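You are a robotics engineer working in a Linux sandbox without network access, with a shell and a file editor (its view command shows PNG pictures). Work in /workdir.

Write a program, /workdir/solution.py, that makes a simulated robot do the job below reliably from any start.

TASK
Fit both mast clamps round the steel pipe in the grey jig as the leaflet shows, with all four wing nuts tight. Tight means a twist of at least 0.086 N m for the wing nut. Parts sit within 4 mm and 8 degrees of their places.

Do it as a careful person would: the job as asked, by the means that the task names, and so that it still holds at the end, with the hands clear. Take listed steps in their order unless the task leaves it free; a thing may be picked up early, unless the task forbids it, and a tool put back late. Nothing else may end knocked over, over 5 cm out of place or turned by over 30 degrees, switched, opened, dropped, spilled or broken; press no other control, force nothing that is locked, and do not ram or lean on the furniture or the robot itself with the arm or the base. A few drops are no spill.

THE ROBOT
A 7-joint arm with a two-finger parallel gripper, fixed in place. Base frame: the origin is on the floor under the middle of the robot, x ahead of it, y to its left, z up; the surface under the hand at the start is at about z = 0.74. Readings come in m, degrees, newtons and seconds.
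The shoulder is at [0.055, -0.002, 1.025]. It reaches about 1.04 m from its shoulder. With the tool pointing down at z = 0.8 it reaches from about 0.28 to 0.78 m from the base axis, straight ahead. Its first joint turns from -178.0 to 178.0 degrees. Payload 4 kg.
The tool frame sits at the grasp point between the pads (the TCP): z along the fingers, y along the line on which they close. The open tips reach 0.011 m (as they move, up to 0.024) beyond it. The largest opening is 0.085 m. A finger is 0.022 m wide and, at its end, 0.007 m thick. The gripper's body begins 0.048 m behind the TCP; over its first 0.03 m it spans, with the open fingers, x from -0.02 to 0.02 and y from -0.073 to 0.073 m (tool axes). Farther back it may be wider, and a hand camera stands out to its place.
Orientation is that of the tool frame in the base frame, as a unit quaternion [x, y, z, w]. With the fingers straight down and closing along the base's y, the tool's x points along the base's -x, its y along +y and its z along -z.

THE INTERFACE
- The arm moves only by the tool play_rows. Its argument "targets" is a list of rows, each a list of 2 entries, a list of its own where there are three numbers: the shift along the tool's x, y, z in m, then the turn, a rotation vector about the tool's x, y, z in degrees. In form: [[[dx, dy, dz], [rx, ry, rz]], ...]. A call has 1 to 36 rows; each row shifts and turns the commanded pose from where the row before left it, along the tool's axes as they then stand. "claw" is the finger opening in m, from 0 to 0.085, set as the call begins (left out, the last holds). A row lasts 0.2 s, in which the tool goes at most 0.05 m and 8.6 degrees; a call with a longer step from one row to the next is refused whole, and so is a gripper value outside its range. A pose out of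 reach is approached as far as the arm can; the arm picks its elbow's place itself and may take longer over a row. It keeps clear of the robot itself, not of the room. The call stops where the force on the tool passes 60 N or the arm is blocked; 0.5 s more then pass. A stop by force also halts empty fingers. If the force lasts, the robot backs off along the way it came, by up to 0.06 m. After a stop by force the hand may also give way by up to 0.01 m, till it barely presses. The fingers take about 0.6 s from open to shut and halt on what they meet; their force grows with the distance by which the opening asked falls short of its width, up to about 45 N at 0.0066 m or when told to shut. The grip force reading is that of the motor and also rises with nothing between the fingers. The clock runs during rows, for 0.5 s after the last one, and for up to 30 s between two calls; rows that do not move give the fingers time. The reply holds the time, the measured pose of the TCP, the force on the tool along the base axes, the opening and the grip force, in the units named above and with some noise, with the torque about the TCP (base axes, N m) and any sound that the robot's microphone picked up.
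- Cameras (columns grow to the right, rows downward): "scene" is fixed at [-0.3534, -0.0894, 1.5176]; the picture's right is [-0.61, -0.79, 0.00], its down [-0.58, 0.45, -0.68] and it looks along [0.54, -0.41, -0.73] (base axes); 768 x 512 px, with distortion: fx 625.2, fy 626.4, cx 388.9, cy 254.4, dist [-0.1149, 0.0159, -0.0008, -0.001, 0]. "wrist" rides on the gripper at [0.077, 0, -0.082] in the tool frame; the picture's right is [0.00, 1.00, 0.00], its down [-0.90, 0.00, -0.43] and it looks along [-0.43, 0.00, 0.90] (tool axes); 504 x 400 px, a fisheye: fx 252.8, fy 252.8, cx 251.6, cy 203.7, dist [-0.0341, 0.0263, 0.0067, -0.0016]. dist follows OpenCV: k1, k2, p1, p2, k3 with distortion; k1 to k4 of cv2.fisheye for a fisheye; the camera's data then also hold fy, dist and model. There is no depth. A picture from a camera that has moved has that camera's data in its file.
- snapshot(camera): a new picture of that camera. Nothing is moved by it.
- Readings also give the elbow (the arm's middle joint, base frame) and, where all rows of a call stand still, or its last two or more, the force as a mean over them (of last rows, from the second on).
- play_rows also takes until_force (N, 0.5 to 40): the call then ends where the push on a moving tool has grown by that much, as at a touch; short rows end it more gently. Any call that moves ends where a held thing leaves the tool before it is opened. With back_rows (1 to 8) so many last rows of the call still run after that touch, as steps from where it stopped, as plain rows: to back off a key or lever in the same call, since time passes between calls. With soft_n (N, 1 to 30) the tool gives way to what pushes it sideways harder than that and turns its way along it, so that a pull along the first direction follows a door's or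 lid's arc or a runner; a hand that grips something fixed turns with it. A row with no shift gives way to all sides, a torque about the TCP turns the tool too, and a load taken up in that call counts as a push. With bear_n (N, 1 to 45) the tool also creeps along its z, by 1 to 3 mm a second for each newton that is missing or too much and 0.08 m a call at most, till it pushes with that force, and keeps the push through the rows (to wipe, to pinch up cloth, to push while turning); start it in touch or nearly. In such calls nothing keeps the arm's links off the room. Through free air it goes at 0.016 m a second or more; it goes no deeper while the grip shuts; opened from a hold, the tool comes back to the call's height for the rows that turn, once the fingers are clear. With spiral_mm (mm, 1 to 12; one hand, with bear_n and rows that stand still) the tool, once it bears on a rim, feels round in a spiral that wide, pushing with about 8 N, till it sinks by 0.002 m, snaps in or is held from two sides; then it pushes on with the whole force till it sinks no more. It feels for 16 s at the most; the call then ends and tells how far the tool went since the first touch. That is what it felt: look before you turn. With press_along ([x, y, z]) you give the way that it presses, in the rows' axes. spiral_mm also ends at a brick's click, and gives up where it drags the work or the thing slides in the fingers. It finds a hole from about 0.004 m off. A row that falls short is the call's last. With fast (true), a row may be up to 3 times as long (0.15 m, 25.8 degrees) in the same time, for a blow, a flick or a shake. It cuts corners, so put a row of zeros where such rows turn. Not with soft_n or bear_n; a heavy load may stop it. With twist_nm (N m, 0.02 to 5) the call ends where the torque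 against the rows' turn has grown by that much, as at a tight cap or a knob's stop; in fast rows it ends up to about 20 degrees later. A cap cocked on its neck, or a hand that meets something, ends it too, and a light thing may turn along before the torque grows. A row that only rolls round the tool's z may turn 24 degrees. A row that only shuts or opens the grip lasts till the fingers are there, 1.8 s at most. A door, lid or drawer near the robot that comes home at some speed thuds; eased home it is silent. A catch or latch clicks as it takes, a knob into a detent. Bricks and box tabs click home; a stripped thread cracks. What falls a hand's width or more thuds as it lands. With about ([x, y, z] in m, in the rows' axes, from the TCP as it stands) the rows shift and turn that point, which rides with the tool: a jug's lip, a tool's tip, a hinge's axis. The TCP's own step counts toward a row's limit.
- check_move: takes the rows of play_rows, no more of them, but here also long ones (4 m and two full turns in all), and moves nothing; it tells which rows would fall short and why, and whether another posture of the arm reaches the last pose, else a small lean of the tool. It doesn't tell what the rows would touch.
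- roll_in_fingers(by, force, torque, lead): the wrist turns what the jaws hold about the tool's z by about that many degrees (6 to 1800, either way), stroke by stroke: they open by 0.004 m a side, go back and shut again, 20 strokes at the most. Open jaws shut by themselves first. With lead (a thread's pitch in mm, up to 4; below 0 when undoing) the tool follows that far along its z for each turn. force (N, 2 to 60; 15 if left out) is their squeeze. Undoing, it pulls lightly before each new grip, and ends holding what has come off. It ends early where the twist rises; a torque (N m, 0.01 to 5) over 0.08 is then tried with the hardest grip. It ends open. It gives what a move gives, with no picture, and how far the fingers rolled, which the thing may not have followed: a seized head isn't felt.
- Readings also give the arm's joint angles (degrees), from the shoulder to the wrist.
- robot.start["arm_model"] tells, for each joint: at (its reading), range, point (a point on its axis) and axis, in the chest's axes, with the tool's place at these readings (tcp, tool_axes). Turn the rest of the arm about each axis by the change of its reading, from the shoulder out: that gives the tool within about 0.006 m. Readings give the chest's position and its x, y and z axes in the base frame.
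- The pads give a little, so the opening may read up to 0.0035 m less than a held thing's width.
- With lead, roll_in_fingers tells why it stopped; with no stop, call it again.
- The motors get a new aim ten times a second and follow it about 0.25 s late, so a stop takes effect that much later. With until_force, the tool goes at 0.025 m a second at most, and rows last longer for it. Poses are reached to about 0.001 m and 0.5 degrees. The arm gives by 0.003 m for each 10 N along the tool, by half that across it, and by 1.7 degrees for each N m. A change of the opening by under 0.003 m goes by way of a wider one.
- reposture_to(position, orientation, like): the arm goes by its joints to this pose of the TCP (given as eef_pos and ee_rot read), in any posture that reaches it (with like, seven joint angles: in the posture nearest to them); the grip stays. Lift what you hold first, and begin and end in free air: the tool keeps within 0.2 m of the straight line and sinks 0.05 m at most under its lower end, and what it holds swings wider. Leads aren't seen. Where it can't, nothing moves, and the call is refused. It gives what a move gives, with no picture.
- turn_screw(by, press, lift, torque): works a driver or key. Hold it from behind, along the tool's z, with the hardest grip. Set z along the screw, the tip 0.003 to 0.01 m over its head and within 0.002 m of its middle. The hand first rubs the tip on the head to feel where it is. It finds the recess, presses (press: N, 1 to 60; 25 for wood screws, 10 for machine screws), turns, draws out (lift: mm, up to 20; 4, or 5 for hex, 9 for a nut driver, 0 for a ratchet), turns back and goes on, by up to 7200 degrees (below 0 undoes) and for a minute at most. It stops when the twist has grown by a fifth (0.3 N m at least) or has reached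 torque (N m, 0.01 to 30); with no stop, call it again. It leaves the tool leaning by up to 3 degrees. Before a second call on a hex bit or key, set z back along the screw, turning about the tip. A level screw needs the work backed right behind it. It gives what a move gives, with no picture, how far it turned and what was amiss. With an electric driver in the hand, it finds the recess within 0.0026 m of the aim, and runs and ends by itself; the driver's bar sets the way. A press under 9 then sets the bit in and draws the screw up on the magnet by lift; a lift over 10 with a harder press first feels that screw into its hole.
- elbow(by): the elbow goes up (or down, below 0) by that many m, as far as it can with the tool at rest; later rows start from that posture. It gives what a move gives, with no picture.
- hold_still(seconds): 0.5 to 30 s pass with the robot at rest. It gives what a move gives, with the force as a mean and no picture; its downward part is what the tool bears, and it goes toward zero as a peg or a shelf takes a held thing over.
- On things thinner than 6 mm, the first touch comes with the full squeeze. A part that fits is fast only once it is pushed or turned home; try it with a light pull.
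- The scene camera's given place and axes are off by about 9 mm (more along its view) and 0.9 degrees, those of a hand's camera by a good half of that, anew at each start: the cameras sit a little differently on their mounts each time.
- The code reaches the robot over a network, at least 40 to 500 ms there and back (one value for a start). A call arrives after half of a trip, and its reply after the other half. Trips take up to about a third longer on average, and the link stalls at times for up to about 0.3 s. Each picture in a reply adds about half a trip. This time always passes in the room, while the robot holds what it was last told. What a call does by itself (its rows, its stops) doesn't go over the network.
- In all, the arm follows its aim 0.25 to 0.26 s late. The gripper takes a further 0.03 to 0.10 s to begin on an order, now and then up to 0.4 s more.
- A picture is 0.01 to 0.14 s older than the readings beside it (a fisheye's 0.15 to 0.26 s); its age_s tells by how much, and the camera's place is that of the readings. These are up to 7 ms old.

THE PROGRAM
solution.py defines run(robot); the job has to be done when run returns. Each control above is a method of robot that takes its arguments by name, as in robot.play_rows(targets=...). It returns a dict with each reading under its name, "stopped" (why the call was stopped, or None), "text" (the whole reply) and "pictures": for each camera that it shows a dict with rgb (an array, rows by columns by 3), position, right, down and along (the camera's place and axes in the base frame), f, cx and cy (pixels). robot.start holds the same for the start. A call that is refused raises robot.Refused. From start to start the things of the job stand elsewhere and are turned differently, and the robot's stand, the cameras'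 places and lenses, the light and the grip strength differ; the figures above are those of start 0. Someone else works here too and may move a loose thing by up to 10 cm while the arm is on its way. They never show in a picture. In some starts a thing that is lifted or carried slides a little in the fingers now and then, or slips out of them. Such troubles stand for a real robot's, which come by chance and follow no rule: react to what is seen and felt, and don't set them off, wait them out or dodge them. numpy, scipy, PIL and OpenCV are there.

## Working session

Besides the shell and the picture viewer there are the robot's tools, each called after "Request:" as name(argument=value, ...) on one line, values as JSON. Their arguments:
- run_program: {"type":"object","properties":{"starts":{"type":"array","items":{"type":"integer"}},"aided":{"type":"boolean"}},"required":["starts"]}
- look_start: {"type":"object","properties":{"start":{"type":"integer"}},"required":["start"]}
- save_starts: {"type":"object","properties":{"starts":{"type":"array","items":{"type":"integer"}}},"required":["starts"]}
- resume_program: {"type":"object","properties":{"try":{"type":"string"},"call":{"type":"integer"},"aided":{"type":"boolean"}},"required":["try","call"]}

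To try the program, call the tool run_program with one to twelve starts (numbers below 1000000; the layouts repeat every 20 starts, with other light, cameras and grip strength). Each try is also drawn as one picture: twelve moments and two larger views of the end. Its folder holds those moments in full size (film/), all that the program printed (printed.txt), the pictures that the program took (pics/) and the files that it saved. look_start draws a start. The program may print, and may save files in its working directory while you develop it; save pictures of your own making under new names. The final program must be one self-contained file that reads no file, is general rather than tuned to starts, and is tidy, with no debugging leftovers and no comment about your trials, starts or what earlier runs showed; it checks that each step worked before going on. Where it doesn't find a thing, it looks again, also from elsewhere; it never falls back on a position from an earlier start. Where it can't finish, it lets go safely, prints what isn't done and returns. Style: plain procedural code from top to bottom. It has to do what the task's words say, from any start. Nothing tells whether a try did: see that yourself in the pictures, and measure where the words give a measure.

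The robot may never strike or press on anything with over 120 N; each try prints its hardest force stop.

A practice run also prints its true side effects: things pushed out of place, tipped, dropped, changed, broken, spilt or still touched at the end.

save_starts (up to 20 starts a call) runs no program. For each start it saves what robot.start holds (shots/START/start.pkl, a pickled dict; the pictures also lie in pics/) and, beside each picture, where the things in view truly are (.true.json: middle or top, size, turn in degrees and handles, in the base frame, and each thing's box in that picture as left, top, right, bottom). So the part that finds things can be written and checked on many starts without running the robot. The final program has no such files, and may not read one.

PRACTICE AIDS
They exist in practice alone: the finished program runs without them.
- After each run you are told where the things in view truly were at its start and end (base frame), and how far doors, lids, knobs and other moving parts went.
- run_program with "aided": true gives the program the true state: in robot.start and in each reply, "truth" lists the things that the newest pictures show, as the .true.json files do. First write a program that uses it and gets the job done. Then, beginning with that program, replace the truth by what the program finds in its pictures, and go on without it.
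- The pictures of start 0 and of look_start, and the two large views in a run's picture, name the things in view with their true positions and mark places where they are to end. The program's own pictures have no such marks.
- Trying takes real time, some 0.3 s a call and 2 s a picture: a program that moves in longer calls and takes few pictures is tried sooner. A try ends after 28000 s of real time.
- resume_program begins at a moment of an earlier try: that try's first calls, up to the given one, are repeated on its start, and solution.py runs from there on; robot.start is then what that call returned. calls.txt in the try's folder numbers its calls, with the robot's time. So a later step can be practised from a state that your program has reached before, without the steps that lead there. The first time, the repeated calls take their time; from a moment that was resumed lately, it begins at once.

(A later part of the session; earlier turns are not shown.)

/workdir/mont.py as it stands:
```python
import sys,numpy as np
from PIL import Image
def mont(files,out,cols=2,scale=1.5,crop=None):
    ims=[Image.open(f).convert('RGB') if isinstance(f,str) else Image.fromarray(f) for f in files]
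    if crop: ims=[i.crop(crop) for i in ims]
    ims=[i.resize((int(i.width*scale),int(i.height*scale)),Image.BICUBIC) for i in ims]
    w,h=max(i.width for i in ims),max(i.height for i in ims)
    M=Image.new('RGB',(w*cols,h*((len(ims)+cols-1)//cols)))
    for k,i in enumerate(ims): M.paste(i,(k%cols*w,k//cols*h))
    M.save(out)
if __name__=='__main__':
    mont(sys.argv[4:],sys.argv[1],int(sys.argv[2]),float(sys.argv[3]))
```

View /workdir/m1.png

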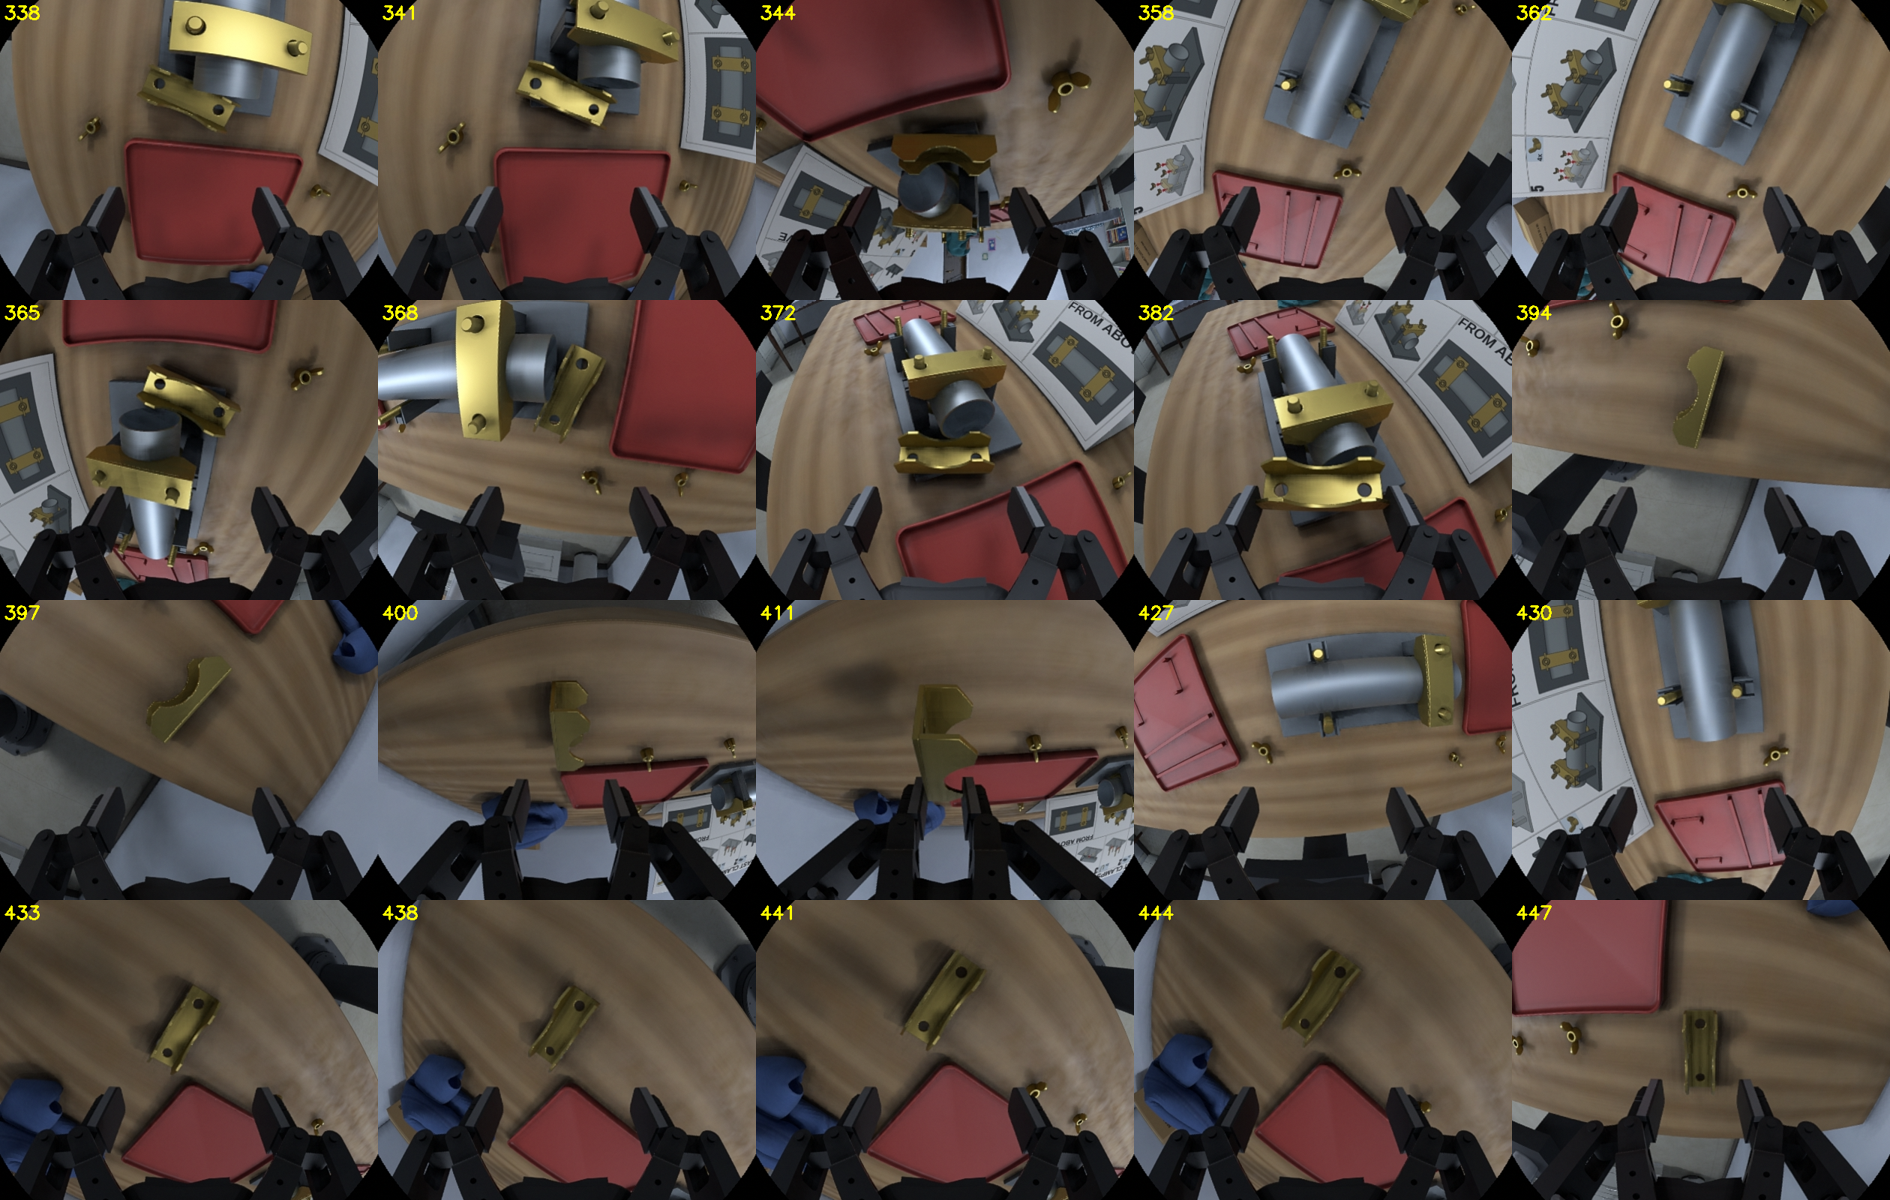

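View /workdir/m2.png

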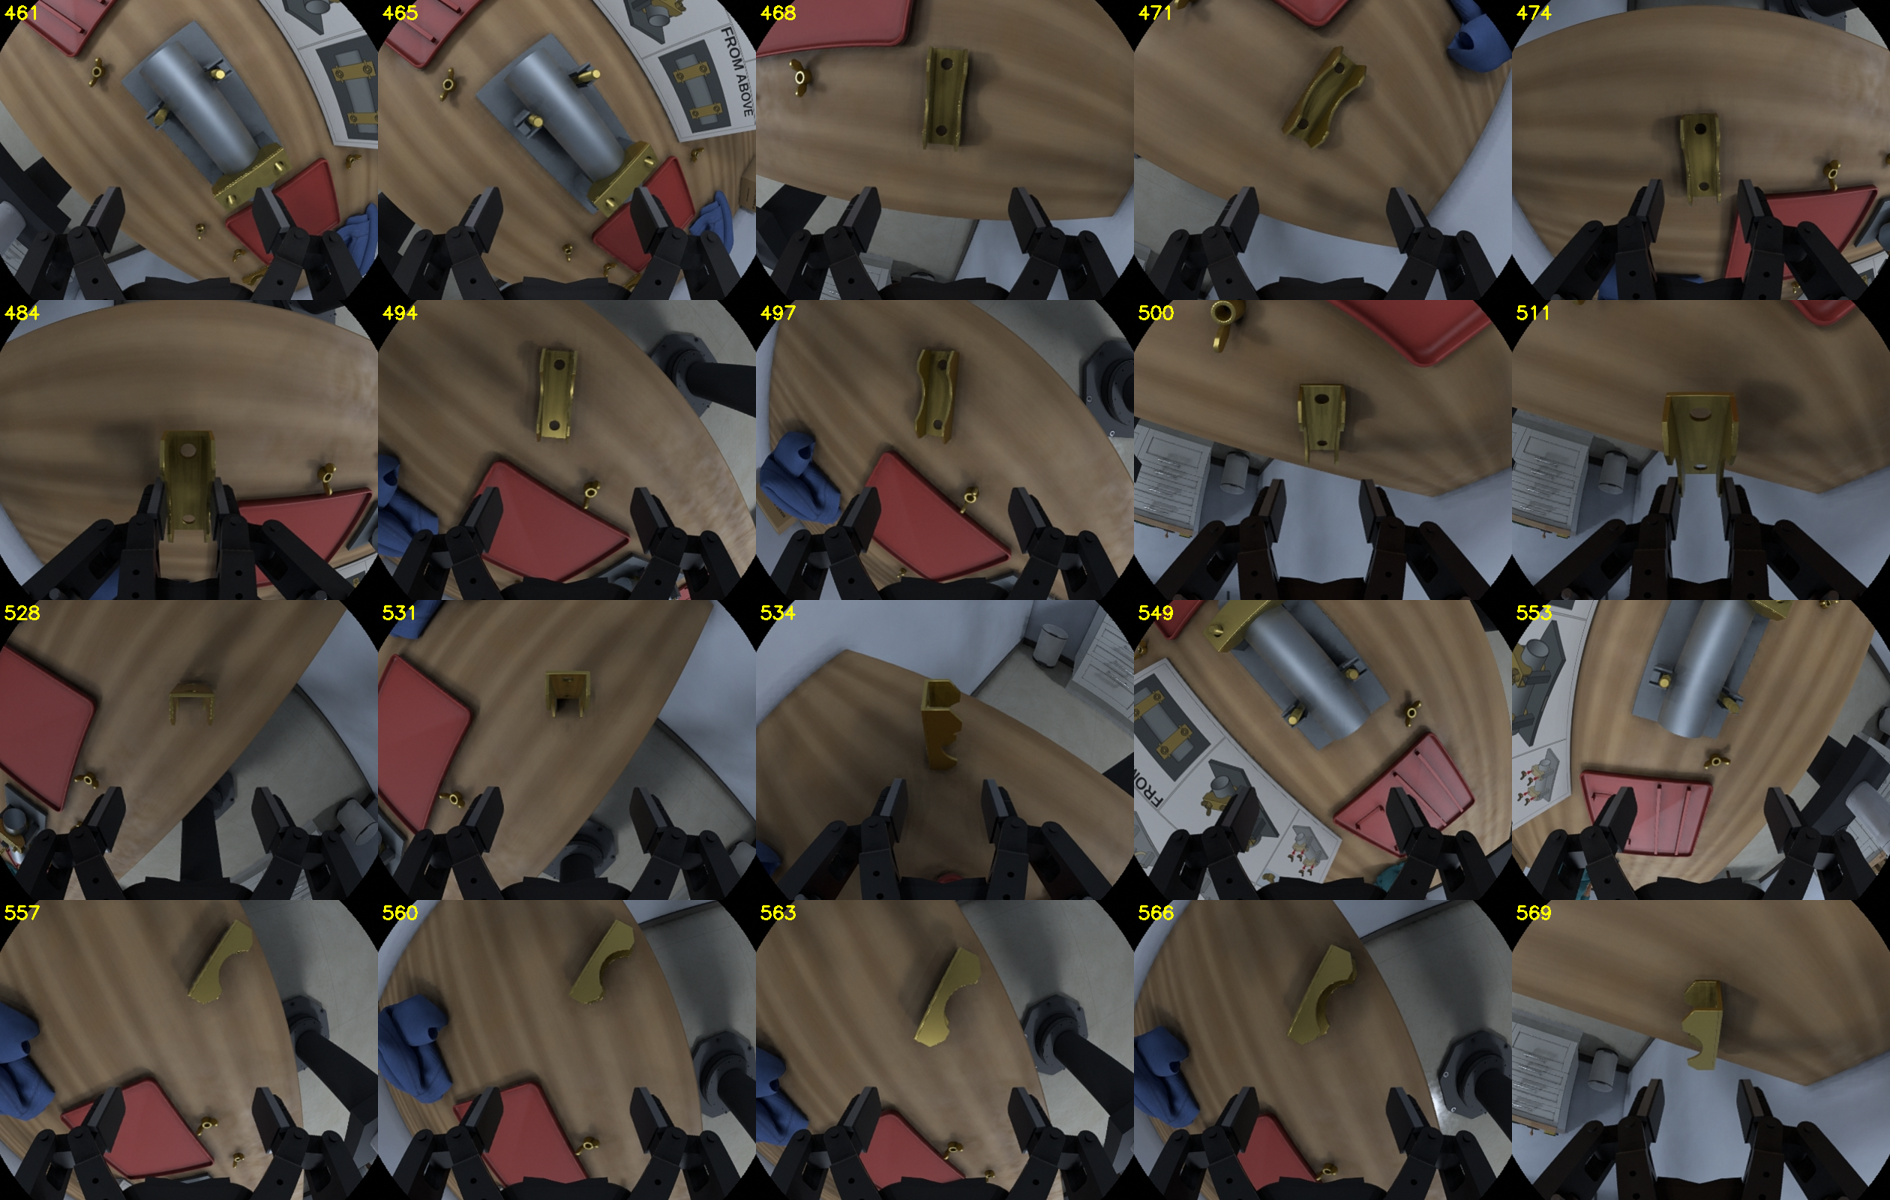

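```bash
cd /workdir; python - <<'E'
import cv2,numpy as np
from mont import mont
from PIL import Image
P='runs/045_start138/pics/'
for name,ids in (('m1.png','578 587 590 597 607 617 620 624 627 630 633 637 652 655 658 661 664 678 681 684'),('m2.png','687 690 700 710 713 717 723 727 730 733 736 743 746 749 752 755 768')):
    ims=[]
    for i in ids.split():
        im=np.array(Image.open(P+i+'_wrist.png').convert('RGB')); cv2.putText(im,i,(5,25),0,.8,(255,255,0),2); ims.append(im)
    mont(ims,name,5,.75)
E
cat src/b_shapes.py; cat src/c_vision.py
```

```text
# ---------------------------------------------------------------- shapes
# A thing has a kind, a place p and axes R. Its shape is a table of edge samples for finding it
# in pictures: point, tangent, the normals of the two faces that meet there, and a rod's radius.

PLATE_TOP, POST_TOP, POST_X = 0.011, 0.066, 0.052
LEG_Y, ROD, BOLT_LENGTH, BOLT_TIPS = 0.0285, 0.0039, 0.0763, 0.0877
PIPE_RADIUS, PIPE_AXIS = 0.024, 0.044
SADDLE_HEIGHT, SADDLE_TOP, HOLE = 0.024, 0.079, 0.0045
HUB_TOP = 0.0095
TRAY_FLOOR, TRAY_RIM, RAIL_TOP = 0.004, 0.013, 0.014
TRAY_HALF = {"tray": (0.1055, 0.1), "pipe tray": (0.1078, 0.102)}
LEAFLET_FOOT, LEAFLET_RIDGE = np.array([0, -0.093, 0.0]), np.array([0, 0.05, 0.265])


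def samples(points, tangents, face_a, face_b, rod=0.0):
    points = np.asarray(points, float)
    columns = [np.broadcast_to(np.asarray(v, float), points.shape) for v in (points, unit(tangents), face_a, face_b)]
    return np.hstack(columns + [np.full((len(points), 1), rod)])


def edge(a, b, face_a, face_b, spacing, rod=0.0):
    a, b = np.array(a, float), np.array(b, float)
    count = max(1, round(np.linalg.norm(b - a) / spacing))
    return samples(a + ((np.arange(count) + 0.5) / count)[:, None] * (b - a), b - a, face_a, face_b, rod)


def circle(centre, size, count, u=X, v=Y, hole=False):
    """The rim of a disc whose face looks along u x v, or that of a hole."""
    angle = 2 * np.pi * (np.arange(count)[:, None] + 0.5) / count
    out, face = np.cos(angle) * u + np.sin(angle) * v, np.cross(u, v)
    return samples(centre + size * out, np.cross(face, out), face, -face if hole else out)


def rod_sides(a, b, size, spacing):
    return np.vstack([edge(a, b, 0, 0, spacing, side * size) for side in (1, -1)])


def rectangle(centre, half_x, half_y, spacing, face=UP, cut=0.0):
    """The rim of a block's upper or lower face, without the last bit at the corners."""
    sides = ((X, half_x, Y, half_y), (-X, half_x, Y, half_y), (Y, half_y, X, half_x), (-Y, half_y, X, half_x))
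    return np.vstack([edge(centre + out * far - along * (half - cut), centre + out * far + along * (half - cut),
                           face, out, spacing) for out, far, along, half in sides])


def jig_edges():
    """Origin on the table under its middle, x along the pipe."""
    return np.vstack([rectangle(PLATE_TOP * UP, 0.11, 0.055, 0.006, cut=0.002),
                      rectangle(0 * UP, 0.11, 0.055, 0.012, -UP, cut=0.002)])


def tray_edges(half_x, half_y):
    """Origin on the table under its middle. Its outline is the rim on the far sides and the foot on the near ones."""
    rim = rectangle(0.011 * UP, half_x + 0.0005, half_y + 0.0005, 0.006, cut=0.012)
    foot = rectangle(0.003 * UP, half_x - 0.001, half_y - 0.001, 0.006, cut=0.012)
    rim[:, 6:9] = rim[:, 9:12] = 0.3 * UP - rim[:, 9:12]
    foot[:, 6:9] = foot[:, 9:12] = foot[:, 9:12] - 0.3 * UP
    return np.vstack([rim, foot])


def leaflet_edges():
    """Origin on the table under its middle, y away from the robot."""
    corners = LEAFLET_FOOT + np.array([[-0.21], [0.21]]) * X
    rise = LEAFLET_RIDGE - LEAFLET_FOOT
    return np.vstack([edge(*corners, UP, -Y, 0.01)] + [edge(c, c + 0.8 * rise, UP, -Y, 0.01) for c in corners])


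def bolt_line(count):
    """Points on the centre line of a U-bolt's bend, with their tangents."""
    angle = np.pi * (np.arange(count)[:, None] + 0.5) / count
    out = np.cos(angle) * Y - np.sin(angle) * UP
    return (LEG_Y + ROD - BOLT_LENGTH) * UP + LEG_Y * out, np.cross(X, out)


def bolt_edges():
    """Origin between its tips, y across the legs, z out of the tips."""
    parts = [samples(*bolt_line(22), 0, 0, side * ROD) for side in (1, -1)]
    for tip in (LEG_Y * Y, -LEG_Y * Y):
        parts += [rod_sides(tip, tip + (LEG_Y + ROD - BOLT_LENGTH) * UP, ROD, 0.004), circle(tip, 0.0036, 12)]
    return np.vstack(parts)


def pipe_ends():
    return np.vstack([circle(0.09 * X, PIPE_RADIUS, 36, Y, UP), circle(-0.09 * X, PIPE_RADIUS, 36, UP, Y)])


def pipe_edges():
    """Origin in its middle, x along it."""
    return np.vstack([rod_sides(-0.09 * X, 0.09 * X, PIPE_RADIUS, 0.006), pipe_ends()])


def saddle_edges():
    """Origin in the middle of its top, x along it."""
    parts = []
    wall = np.array([[-41, -2], [-41, -16], [-31, -24], [-20, -24], [-12, -15], [0, -12],
                     [12, -15], [20, -24], [31, -24], [41, -16], [41, -2]]) / 1000
    for side in (1, -1):
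        parts += [edge([-0.04, side * 0.014, -0.0005], [0.04, side * 0.014, -0.0005], UP, side * Y, 0.003),
                  edge([side * 0.041, -0.012, 0], [side * 0.041, 0.012, 0], UP, -UP, 0.002),
                  circle(side * LEG_Y * X, HOLE, 16, hole=True)]
        corners = np.insert(wall, 1, side * 0.014, axis=1)
        parts += [edge(a, b, side * Y - 0.2 * UP, side * Y - 0.2 * UP, 0.004) for a, b in zip(corners, corners[1:])]
    return np.vstack(parts)


def nut_edges():
    """Origin in the middle of its foot, x along the wings."""
    foot = circle(0 * UP, 0.008, 20, Y, X)
    foot[:, 11] = 0.15
    parts = [circle(HUB_TOP * UP, 0.004, 20, hole=True), circle(HUB_TOP * UP, 0.0064, 20), foot]
    lobe = np.array([[7.5, 10.5], [11, 16.5], [14, 18.7], [17, 17.8], [19, 14], [15.5, 6.5], [8.5, 3]]) / 1000
    for end, side in product((1, -1), repeat=2):
        corners = np.insert(lobe * [end, 1], 1, side * 0.0015, axis=1)
        for a, b in zip(corners, corners[1:]):
            parts.append(edge(a, b, unit(np.cross(b - a, end * Y)), side * Y, 0.0022))
        parts.append(edge([end * 0.0188, 0, 0.015], [end * 0.0188, side * 0.0012, 0.015], UP, end * X, 0.001))
    return np.vstack(parts)


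EDGES = {"jig": jig_edges(), "bolt": bolt_edges(), "pipe": pipe_edges(), "saddle": saddle_edges(), "nut": nut_edges(),
         "leaflet": leaflet_edges(),
         **{kind: tray_edges(*half) for kind, half in TRAY_HALF.items()}}


def block(low, high, spacing):
    """Points on the faces of a block."""
    axes = [np.linspace(a, b, int(np.ceil(abs(b - a) / spacing)) + 1) for a, b in zip(low, high)]
    points = np.array(list(product(*axes)))
    return points[((points == low) | (points == high)).any(1)]


def tube(middles, tangents, size, count):
    """Points round a centre line that lies in the plane of y and z."""
    angle = 2 * np.pi * np.arange(count)[:, None, None] / count
    return (middles + size * (np.cos(angle) * X + np.sin(angle) * np.cross(X, tangents))).reshape(-1, 3)


def solids():
    """For each kind of thing, points on its surface."""
    posts = [block((x * POST_X - 0.0083, y * 0.026, PLATE_TOP), (x * POST_X + 0.0083, y * 0.0415, POST_TOP), 0.004)
             for x, y in product((1, -1), repeat=2)]
    legs = [y * LEG_Y * Y - depth * UP for y in (1, -1) for depth in np.linspace(0, 0.044, 13)]
    saddle = block((-0.041, -0.014, -SADDLE_HEIGHT), (0.041, 0.014, 0), 0.004)
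    arch = np.interp(abs(saddle[:, 0]), [0, 0.012, 0.02, 0.031, 0.041], [-0.012, -0.015, -0.025, -0.025, -0.016])
    wings = block((-0.019, -0.0015, 0.003), (0.019, 0.0015, 0.019), 0.003)
    wings = wings[(abs(wings[:, 0]) > 0.006 + 0.6 * (wings[:, 2] - 0.01)) & (abs(wings[:, 0]) < 0.008 + wings[:, 2])]
    hub = [circle(z * UP, size, 16)[:, :3] for z, size in ((0, 0.008), (0.005, 0.0072), (HUB_TOP, 0.0064))]
    slope = np.linspace(LEAFLET_FOOT, LEAFLET_RIDGE, 30) + np.linspace(-0.21, 0.21, 43)[:, None, None] * X
    shapes = {"jig": [block((-0.11, -0.055, 0), (0.11, 0.055, PLATE_TOP), 0.006)] + posts,
              "bolt": [tube(*bolt_line(24), ROD, 8), tube(np.array(legs), UP, ROD, 8)],
              "pipe": [circle(x * X, PIPE_RADIUS, 30, Y, UP)[:, :3] for x in np.linspace(-0.09, 0.09, 37)],
              "saddle": [saddle[saddle[:, 2] >= arch]], "nut": [wings] + hub, "leaflet": [slope.reshape(-1, 3)]}
    for kind, (x, y) in TRAY_HALF.items():
        shapes[kind] = [rectangle(z * UP, x - inset, y - inset, 0.003)[:, :3]
                        for z, inset in product((0.007, TRAY_RIM), (0, 0.003))]
        shapes[kind].append(block((-x, -y, TRAY_FLOOR), (x, y, TRAY_FLOOR), 0.008))
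    shapes["pipe tray"] += [block((-0.095, y - 0.002, RAIL_TOP), (0.095, y + 0.002, RAIL_TOP), 0.004)
                            for y in (0.0225, 0.0655)]
    return {kind: np.vstack(parts) for kind, parts in shapes.items()}


SOLID = solids()


def thing(kind, p, R):
    return SimpleNamespace(kind=kind, p=np.array(p, float), R=R, score=0.0, place=None, rank=0, snags=[])


def copy_of(item):
    return thing(item.kind, item.p, item.R)


def body(item):
    return item.p + SOLID[item.kind] @ item.R.T


def finger_tip(opening):
    """How far the finger tips reach beyond the TCP."""
    return 0.011 + np.sqrt(0.05715 ** 2 - (opening / 2 - 0.0052) ** 2) - 0.0433


def hand_boxes(opening):
    """The hand as boxes in the tool's axes, each as its lowest and highest corner. The fingers come first."""
    tip, y = finger_tip(opening), opening / 2
    finger = np.array([[[-0.011, y, tip - 0.016], [0.011, y + 0.0075, tip]],
                       [[-0.011, y, tip - 0.030], [0.011, y + 0.016, tip - 0.016]],
                       [[-0.014, y, tip - 0.040], [0.014, y + 0.025, tip - 0.030]],
                       [[-0.020, y - 0.004, tip - 0.062], [0.020, y + 0.033, tip - 0.040]],
                       [[-0.020, 0.005, -0.100], [0.020, max(0.066, y + 0.032), tip - 0.062]]])
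    other = np.sort(finger * [1, -1, 1], axis=1)
    body = [[[-0.038, -0.043, -0.160], [0.038, 0.043, -0.064]],
            [[0.030, -0.020, -0.112], [0.098, 0.020, -0.066]],
            [[-0.065, -0.048, -0.200], [0.085, 0.048, -0.105]],
            [[-0.050, -0.050, -0.360], [0.050, 0.050, -0.200]]]
    return np.concatenate([np.stack([finger, other], axis=1).reshape(-1, 2, 3), body])


# ---------------------------------------------------------------- pictures

def make_view(picture, reply):
    """A wrist picture with its colour measures and the pose of the tool that took it."""
    view = SimpleNamespace(lens=picture, opening=reply["opening"], tcp=np.array(reply["eef_pos"]),
                           tool=Rotation.from_quat(reply["ee_rot"]).as_matrix())
    u, _, v = np.linalg.svd(np.column_stack([picture["right"], picture["down"], picture["along"]]))
    view.axes = u @ v
    red, green, blue = np.log(picture["rgb"].astype(np.float32) + 10).transpose(2, 0, 1)
    view.colour = np.dstack([(red + green + blue) / 3, red - green, green - blue])
    return with_slopes(view)


def with_slopes(view):
    view.slopes = {}
    for blur in (1.0, 2.0):
        smooth = cv2.GaussianBlur(view.colour * CHANNEL_WEIGHT, (0, 0), blur) * blur / 8
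        dx, dy = cv2.Sobel(smooth, -1, 1, 0), cv2.Sobel(smooth, -1, 0, 1)
        view.slopes[blur] = np.dstack([(dx * dx).sum(2), (dx * dy).sum(2), (dy * dy).sum(2)])
    return view


CHANNEL_WEIGHT = np.array([0.7, 1.0, 1.4], np.float32)


def mask_hand(view):
    """Marks the pixels that show the room: inside the lens's circle and not covered by the hand."""
    height, width = view.colour.shape[:2]
    hidden = np.zeros((height, width), np.uint8)
    grid = np.array(list(product(np.linspace(0, 1, 4), repeat=3)))
    for low, high in hand_boxes(view.opening)[:11]:
        corners = project(view, view.tcp + (low + grid * (high - low)) @ view.tool.T)
        cv2.fillConvexPoly(hidden, cv2.convexHull(np.round(corners).astype(np.int32)), 1)
    margin = 3 if S.calibrated else 31
    view.free = 1 - cv2.dilate(hidden, np.ones((margin, margin), np.uint8))
    rows, columns = np.mgrid[:height, :width]
    view.free[np.hypot(columns - view.lens["cx"], rows - view.lens["cy"]) > 1.12 * view.lens["f"]] = 0
    view.free[:2], view.free[-2:], view.free[:, :2], view.free[:, -2:] = 0, 0, 0, 0
    return view


def covered(view, items):
    """The pixels that these things cover."""
    mask = np.zeros(view.free.shape, np.uint8)
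    for item in items:
        points = body(item)
        size = {"leaflet": 0.009, "jig": 0.006}.get(item.kind, 0.004)
        sizes = np.ceil(size * view.lens["f"] / np.linalg.norm(points - eye(view), axis=1))
        for pixel, size in zip(np.round(project(view, points)).astype(int).tolist(), sizes.astype(int).tolist()):
            cv2.circle(mask, pixel, size, 1, -1)
    return mask


def without(view, items):
    """The view with these things masked."""
    return SimpleNamespace(**{**vars(view), "free": view.free * (1 - covered(view, items))})


def look():
    """Takes a wrist picture with the arm at rest."""
    must(rest(1))
    shot = S.robot.snapshot(camera="wrist")
    keep(shot)
    view = mask_hand(make_view(shot["pictures"]["wrist"], S.reply))
    return without(view, [carried(S.held)]) if S.held else view


def eye(view):
    return view.tcp + view.axes @ S.mount[:3]


def project(view, points):
    x, y, z = np.moveaxis((points - eye(view)) @ (view.axes @ Rotation.from_rotvec(S.mount[3:]).as_matrix()), -1, 0)
    off_axis = np.hypot(x, y) + 1e-12
    angle = np.minimum(np.arctan2(off_axis, z), 1.4)
    scale = angle * np.polyval([*view.lens["dist"][::-1], 1], angle ** 2) / off_axis
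    return np.stack([view.lens["cx"] + view.lens["f"] * scale * x, view.lens["cy"] + view.lens["fy"] * scale * y], -1)


def pick_pixels(image, pixels, mode=cv2.INTER_LINEAR):
    grid = pixels.astype(np.float32).reshape(-1, pixels.shape[-2], 2)
    return cv2.remap(image, grid, None, mode).reshape(pixels.shape[:-1] + image.shape[2:])


def outline(view, item, edges):
    """The edge points of a thing that show in a view (in its own axes), their pixels and normals there."""
    to_eye = (eye(view) - item.p) @ item.R - edges[:, :3]
    sideways, rod = np.cross(edges[:, 3:6], to_eye), edges[:, 12:]
    sine = np.clip(rod / (np.linalg.norm(sideways, axis=1, keepdims=True) + 1e-9), -1, 1)
    sideways, to_eye = unit(sideways), unit(to_eye)
    points = edges[:, :3] + rod * (np.sqrt(1 - sine ** 2) * sideways + sine * np.cross(sideways, edges[:, 3:6]))
    shows = np.maximum((edges[:, 6:9] * to_eye).sum(1), (edges[:, 9:12] * to_eye).sum(1)) >= 0
    shows &= np.abs((edges[:, 3:6] * to_eye).sum(1)) < 0.93
    points, tangents = points[shows], edges[shows, 3:6]
    pixels = project(view, item.p + points @ item.R.T)
    along = unit(project(view, item.p + (points + 1e-4 * tangents) @ item.R.T) - pixels)
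    return points, pixels, along[:, ::-1] * [1, -1]


def edge_match(view, pixels, normals, blur):
    """For each pixel: how well an edge with this normal is there (0 to 1), and whether it can be seen."""
    xx, xy, yy = np.moveaxis(pick_pixels(view.slopes[blur], pixels), -1, 0)
    nx, ny = normals.T
    across = np.maximum(xx * nx * nx + 2 * xy * nx * ny + yy * ny * ny, 0)
    seen = pick_pixels(view.free, pixels, cv2.INTER_NEAREST)
    return seen * np.tanh(np.sqrt(across) / 0.07) * (across / (xx + yy + 1e-9)) ** 2, seen


def agreement(views, item, shifts=np.zeros((1, 3)), blur=1.0, edges=None):
    """How well a thing's edges show in the views (0 to 1), for each of several shifts of it."""
    total, count = np.zeros(len(shifts)), np.zeros(len(shifts))
    for view in views:
        points, _, normals = outline(view, item, EDGES[item.kind] if edges is None else edges)
        match, seen = edge_match(view, project(view, item.p + points @ item.R.T + shifts[:, None]), normals, blur)
        total += match.sum(1)
        count += np.maximum(seen.sum(1), 0.5 * len(points) / len(views))
    return total / count


def edge_offsets(view, pixels, normals, reach):
    """How far along each normal the nearest strong edge lies, in pixels, and how much to trust it."""
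    steps = np.arange(-reach - 2, reach + 2.1, 0.5)
    profile = pick_pixels(view.colour, pixels[:, None] + steps[:, None] * normals[:, None], cv2.INTER_CUBIC)
    slope = np.linalg.norm(ndimage.gaussian_filter1d(profile * CHANNEL_WEIGHT, 1.2, axis=1, order=1), axis=2) * 2
    peak = (slope >= np.roll(slope, 1, 1)) & (slope >= np.roll(slope, -1, 1)) & (np.abs(steps) <= reach)
    merit = peak * np.tanh(slope / 0.12) * np.exp(-(steps / reach) ** 2)
    row, best = np.arange(len(pixels)), np.clip(merit.argmax(1), 1, len(steps) - 2)
    before, at, after = slope[row, best - 1], slope[row, best], slope[row, best + 1]
    offset = steps[best] + 0.25 * np.clip((after - before) / (2 * at - before - after + 1e-9), -1, 1)
    found = pixels + offset[:, None] * normals
    return offset, (merit[row, best] > 0) * edge_match(view, found, normals, 1.0)[0]


def fit_edges(views, item, freedom, reaches=(4, 3, 2, 1.5, 1.5), edges=None, mount=None):
    """Moves a thing so that its edges lie on those in the views. Each row of freedom is a way it may
    move, as large as is likely: a shift in m and a turn in degrees. With mount, the camera may move too."""
    edges = EDGES[item.kind] if edges is None else edges
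    p, R, mount0, ways = item.p, item.R, S.mount, len(freedom)

    def apply(x):
        change = x[:ways] @ freedom
        item.p, item.R = p + change[:3], spin(change[3:]) @ R
        if mount is not None:
            S.mount = mount0 + x[ways:] * mount

    x = np.zeros(ways + (0 if mount is None else 6))
    for reach in reaches:
        pairs = []
        for view in views:
            points, pixels, normals = outline(view, item, edges)
            offset, trust = edge_offsets(view, pixels, normals, reach)
            pairs.append((view, points, normals, pixels + offset[:, None] * normals, trust))
        trust = np.concatenate([pair[4] for pair in pairs])

        def misses(x):
            apply(x)
            return np.concatenate([((project(view, item.p + points @ item.R.T) - found) * normals).sum(1)
                                   for view, points, normals, found, _ in pairs])

        miss = misses(x)
        slope = np.column_stack([(misses(x + 0.01 * way) - miss) / 0.01 for way in np.eye(len(x))])
        step = np.zeros(len(x))
        for _ in range(5):
            weight = trust / (1 + ((miss + slope @ step) / (0.35 * reach)) ** 2)
            step = -np.linalg.solve(slope.T * weight @ slope + np.eye(len(x)), slope.T * weight @ miss + x)
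        x = x + step
        apply(x)
    item.score = agreement(views, item, edges=edges)[0]
    return item


def loose(across=0.01, up=0.0, yaw=5.0, tilt=0.0):
    """The freedom of a thing that lies somewhere."""
    sizes = np.array([across, across, up, tilt, tilt, yaw])
    return np.diag(sizes)[sizes > 0]
```

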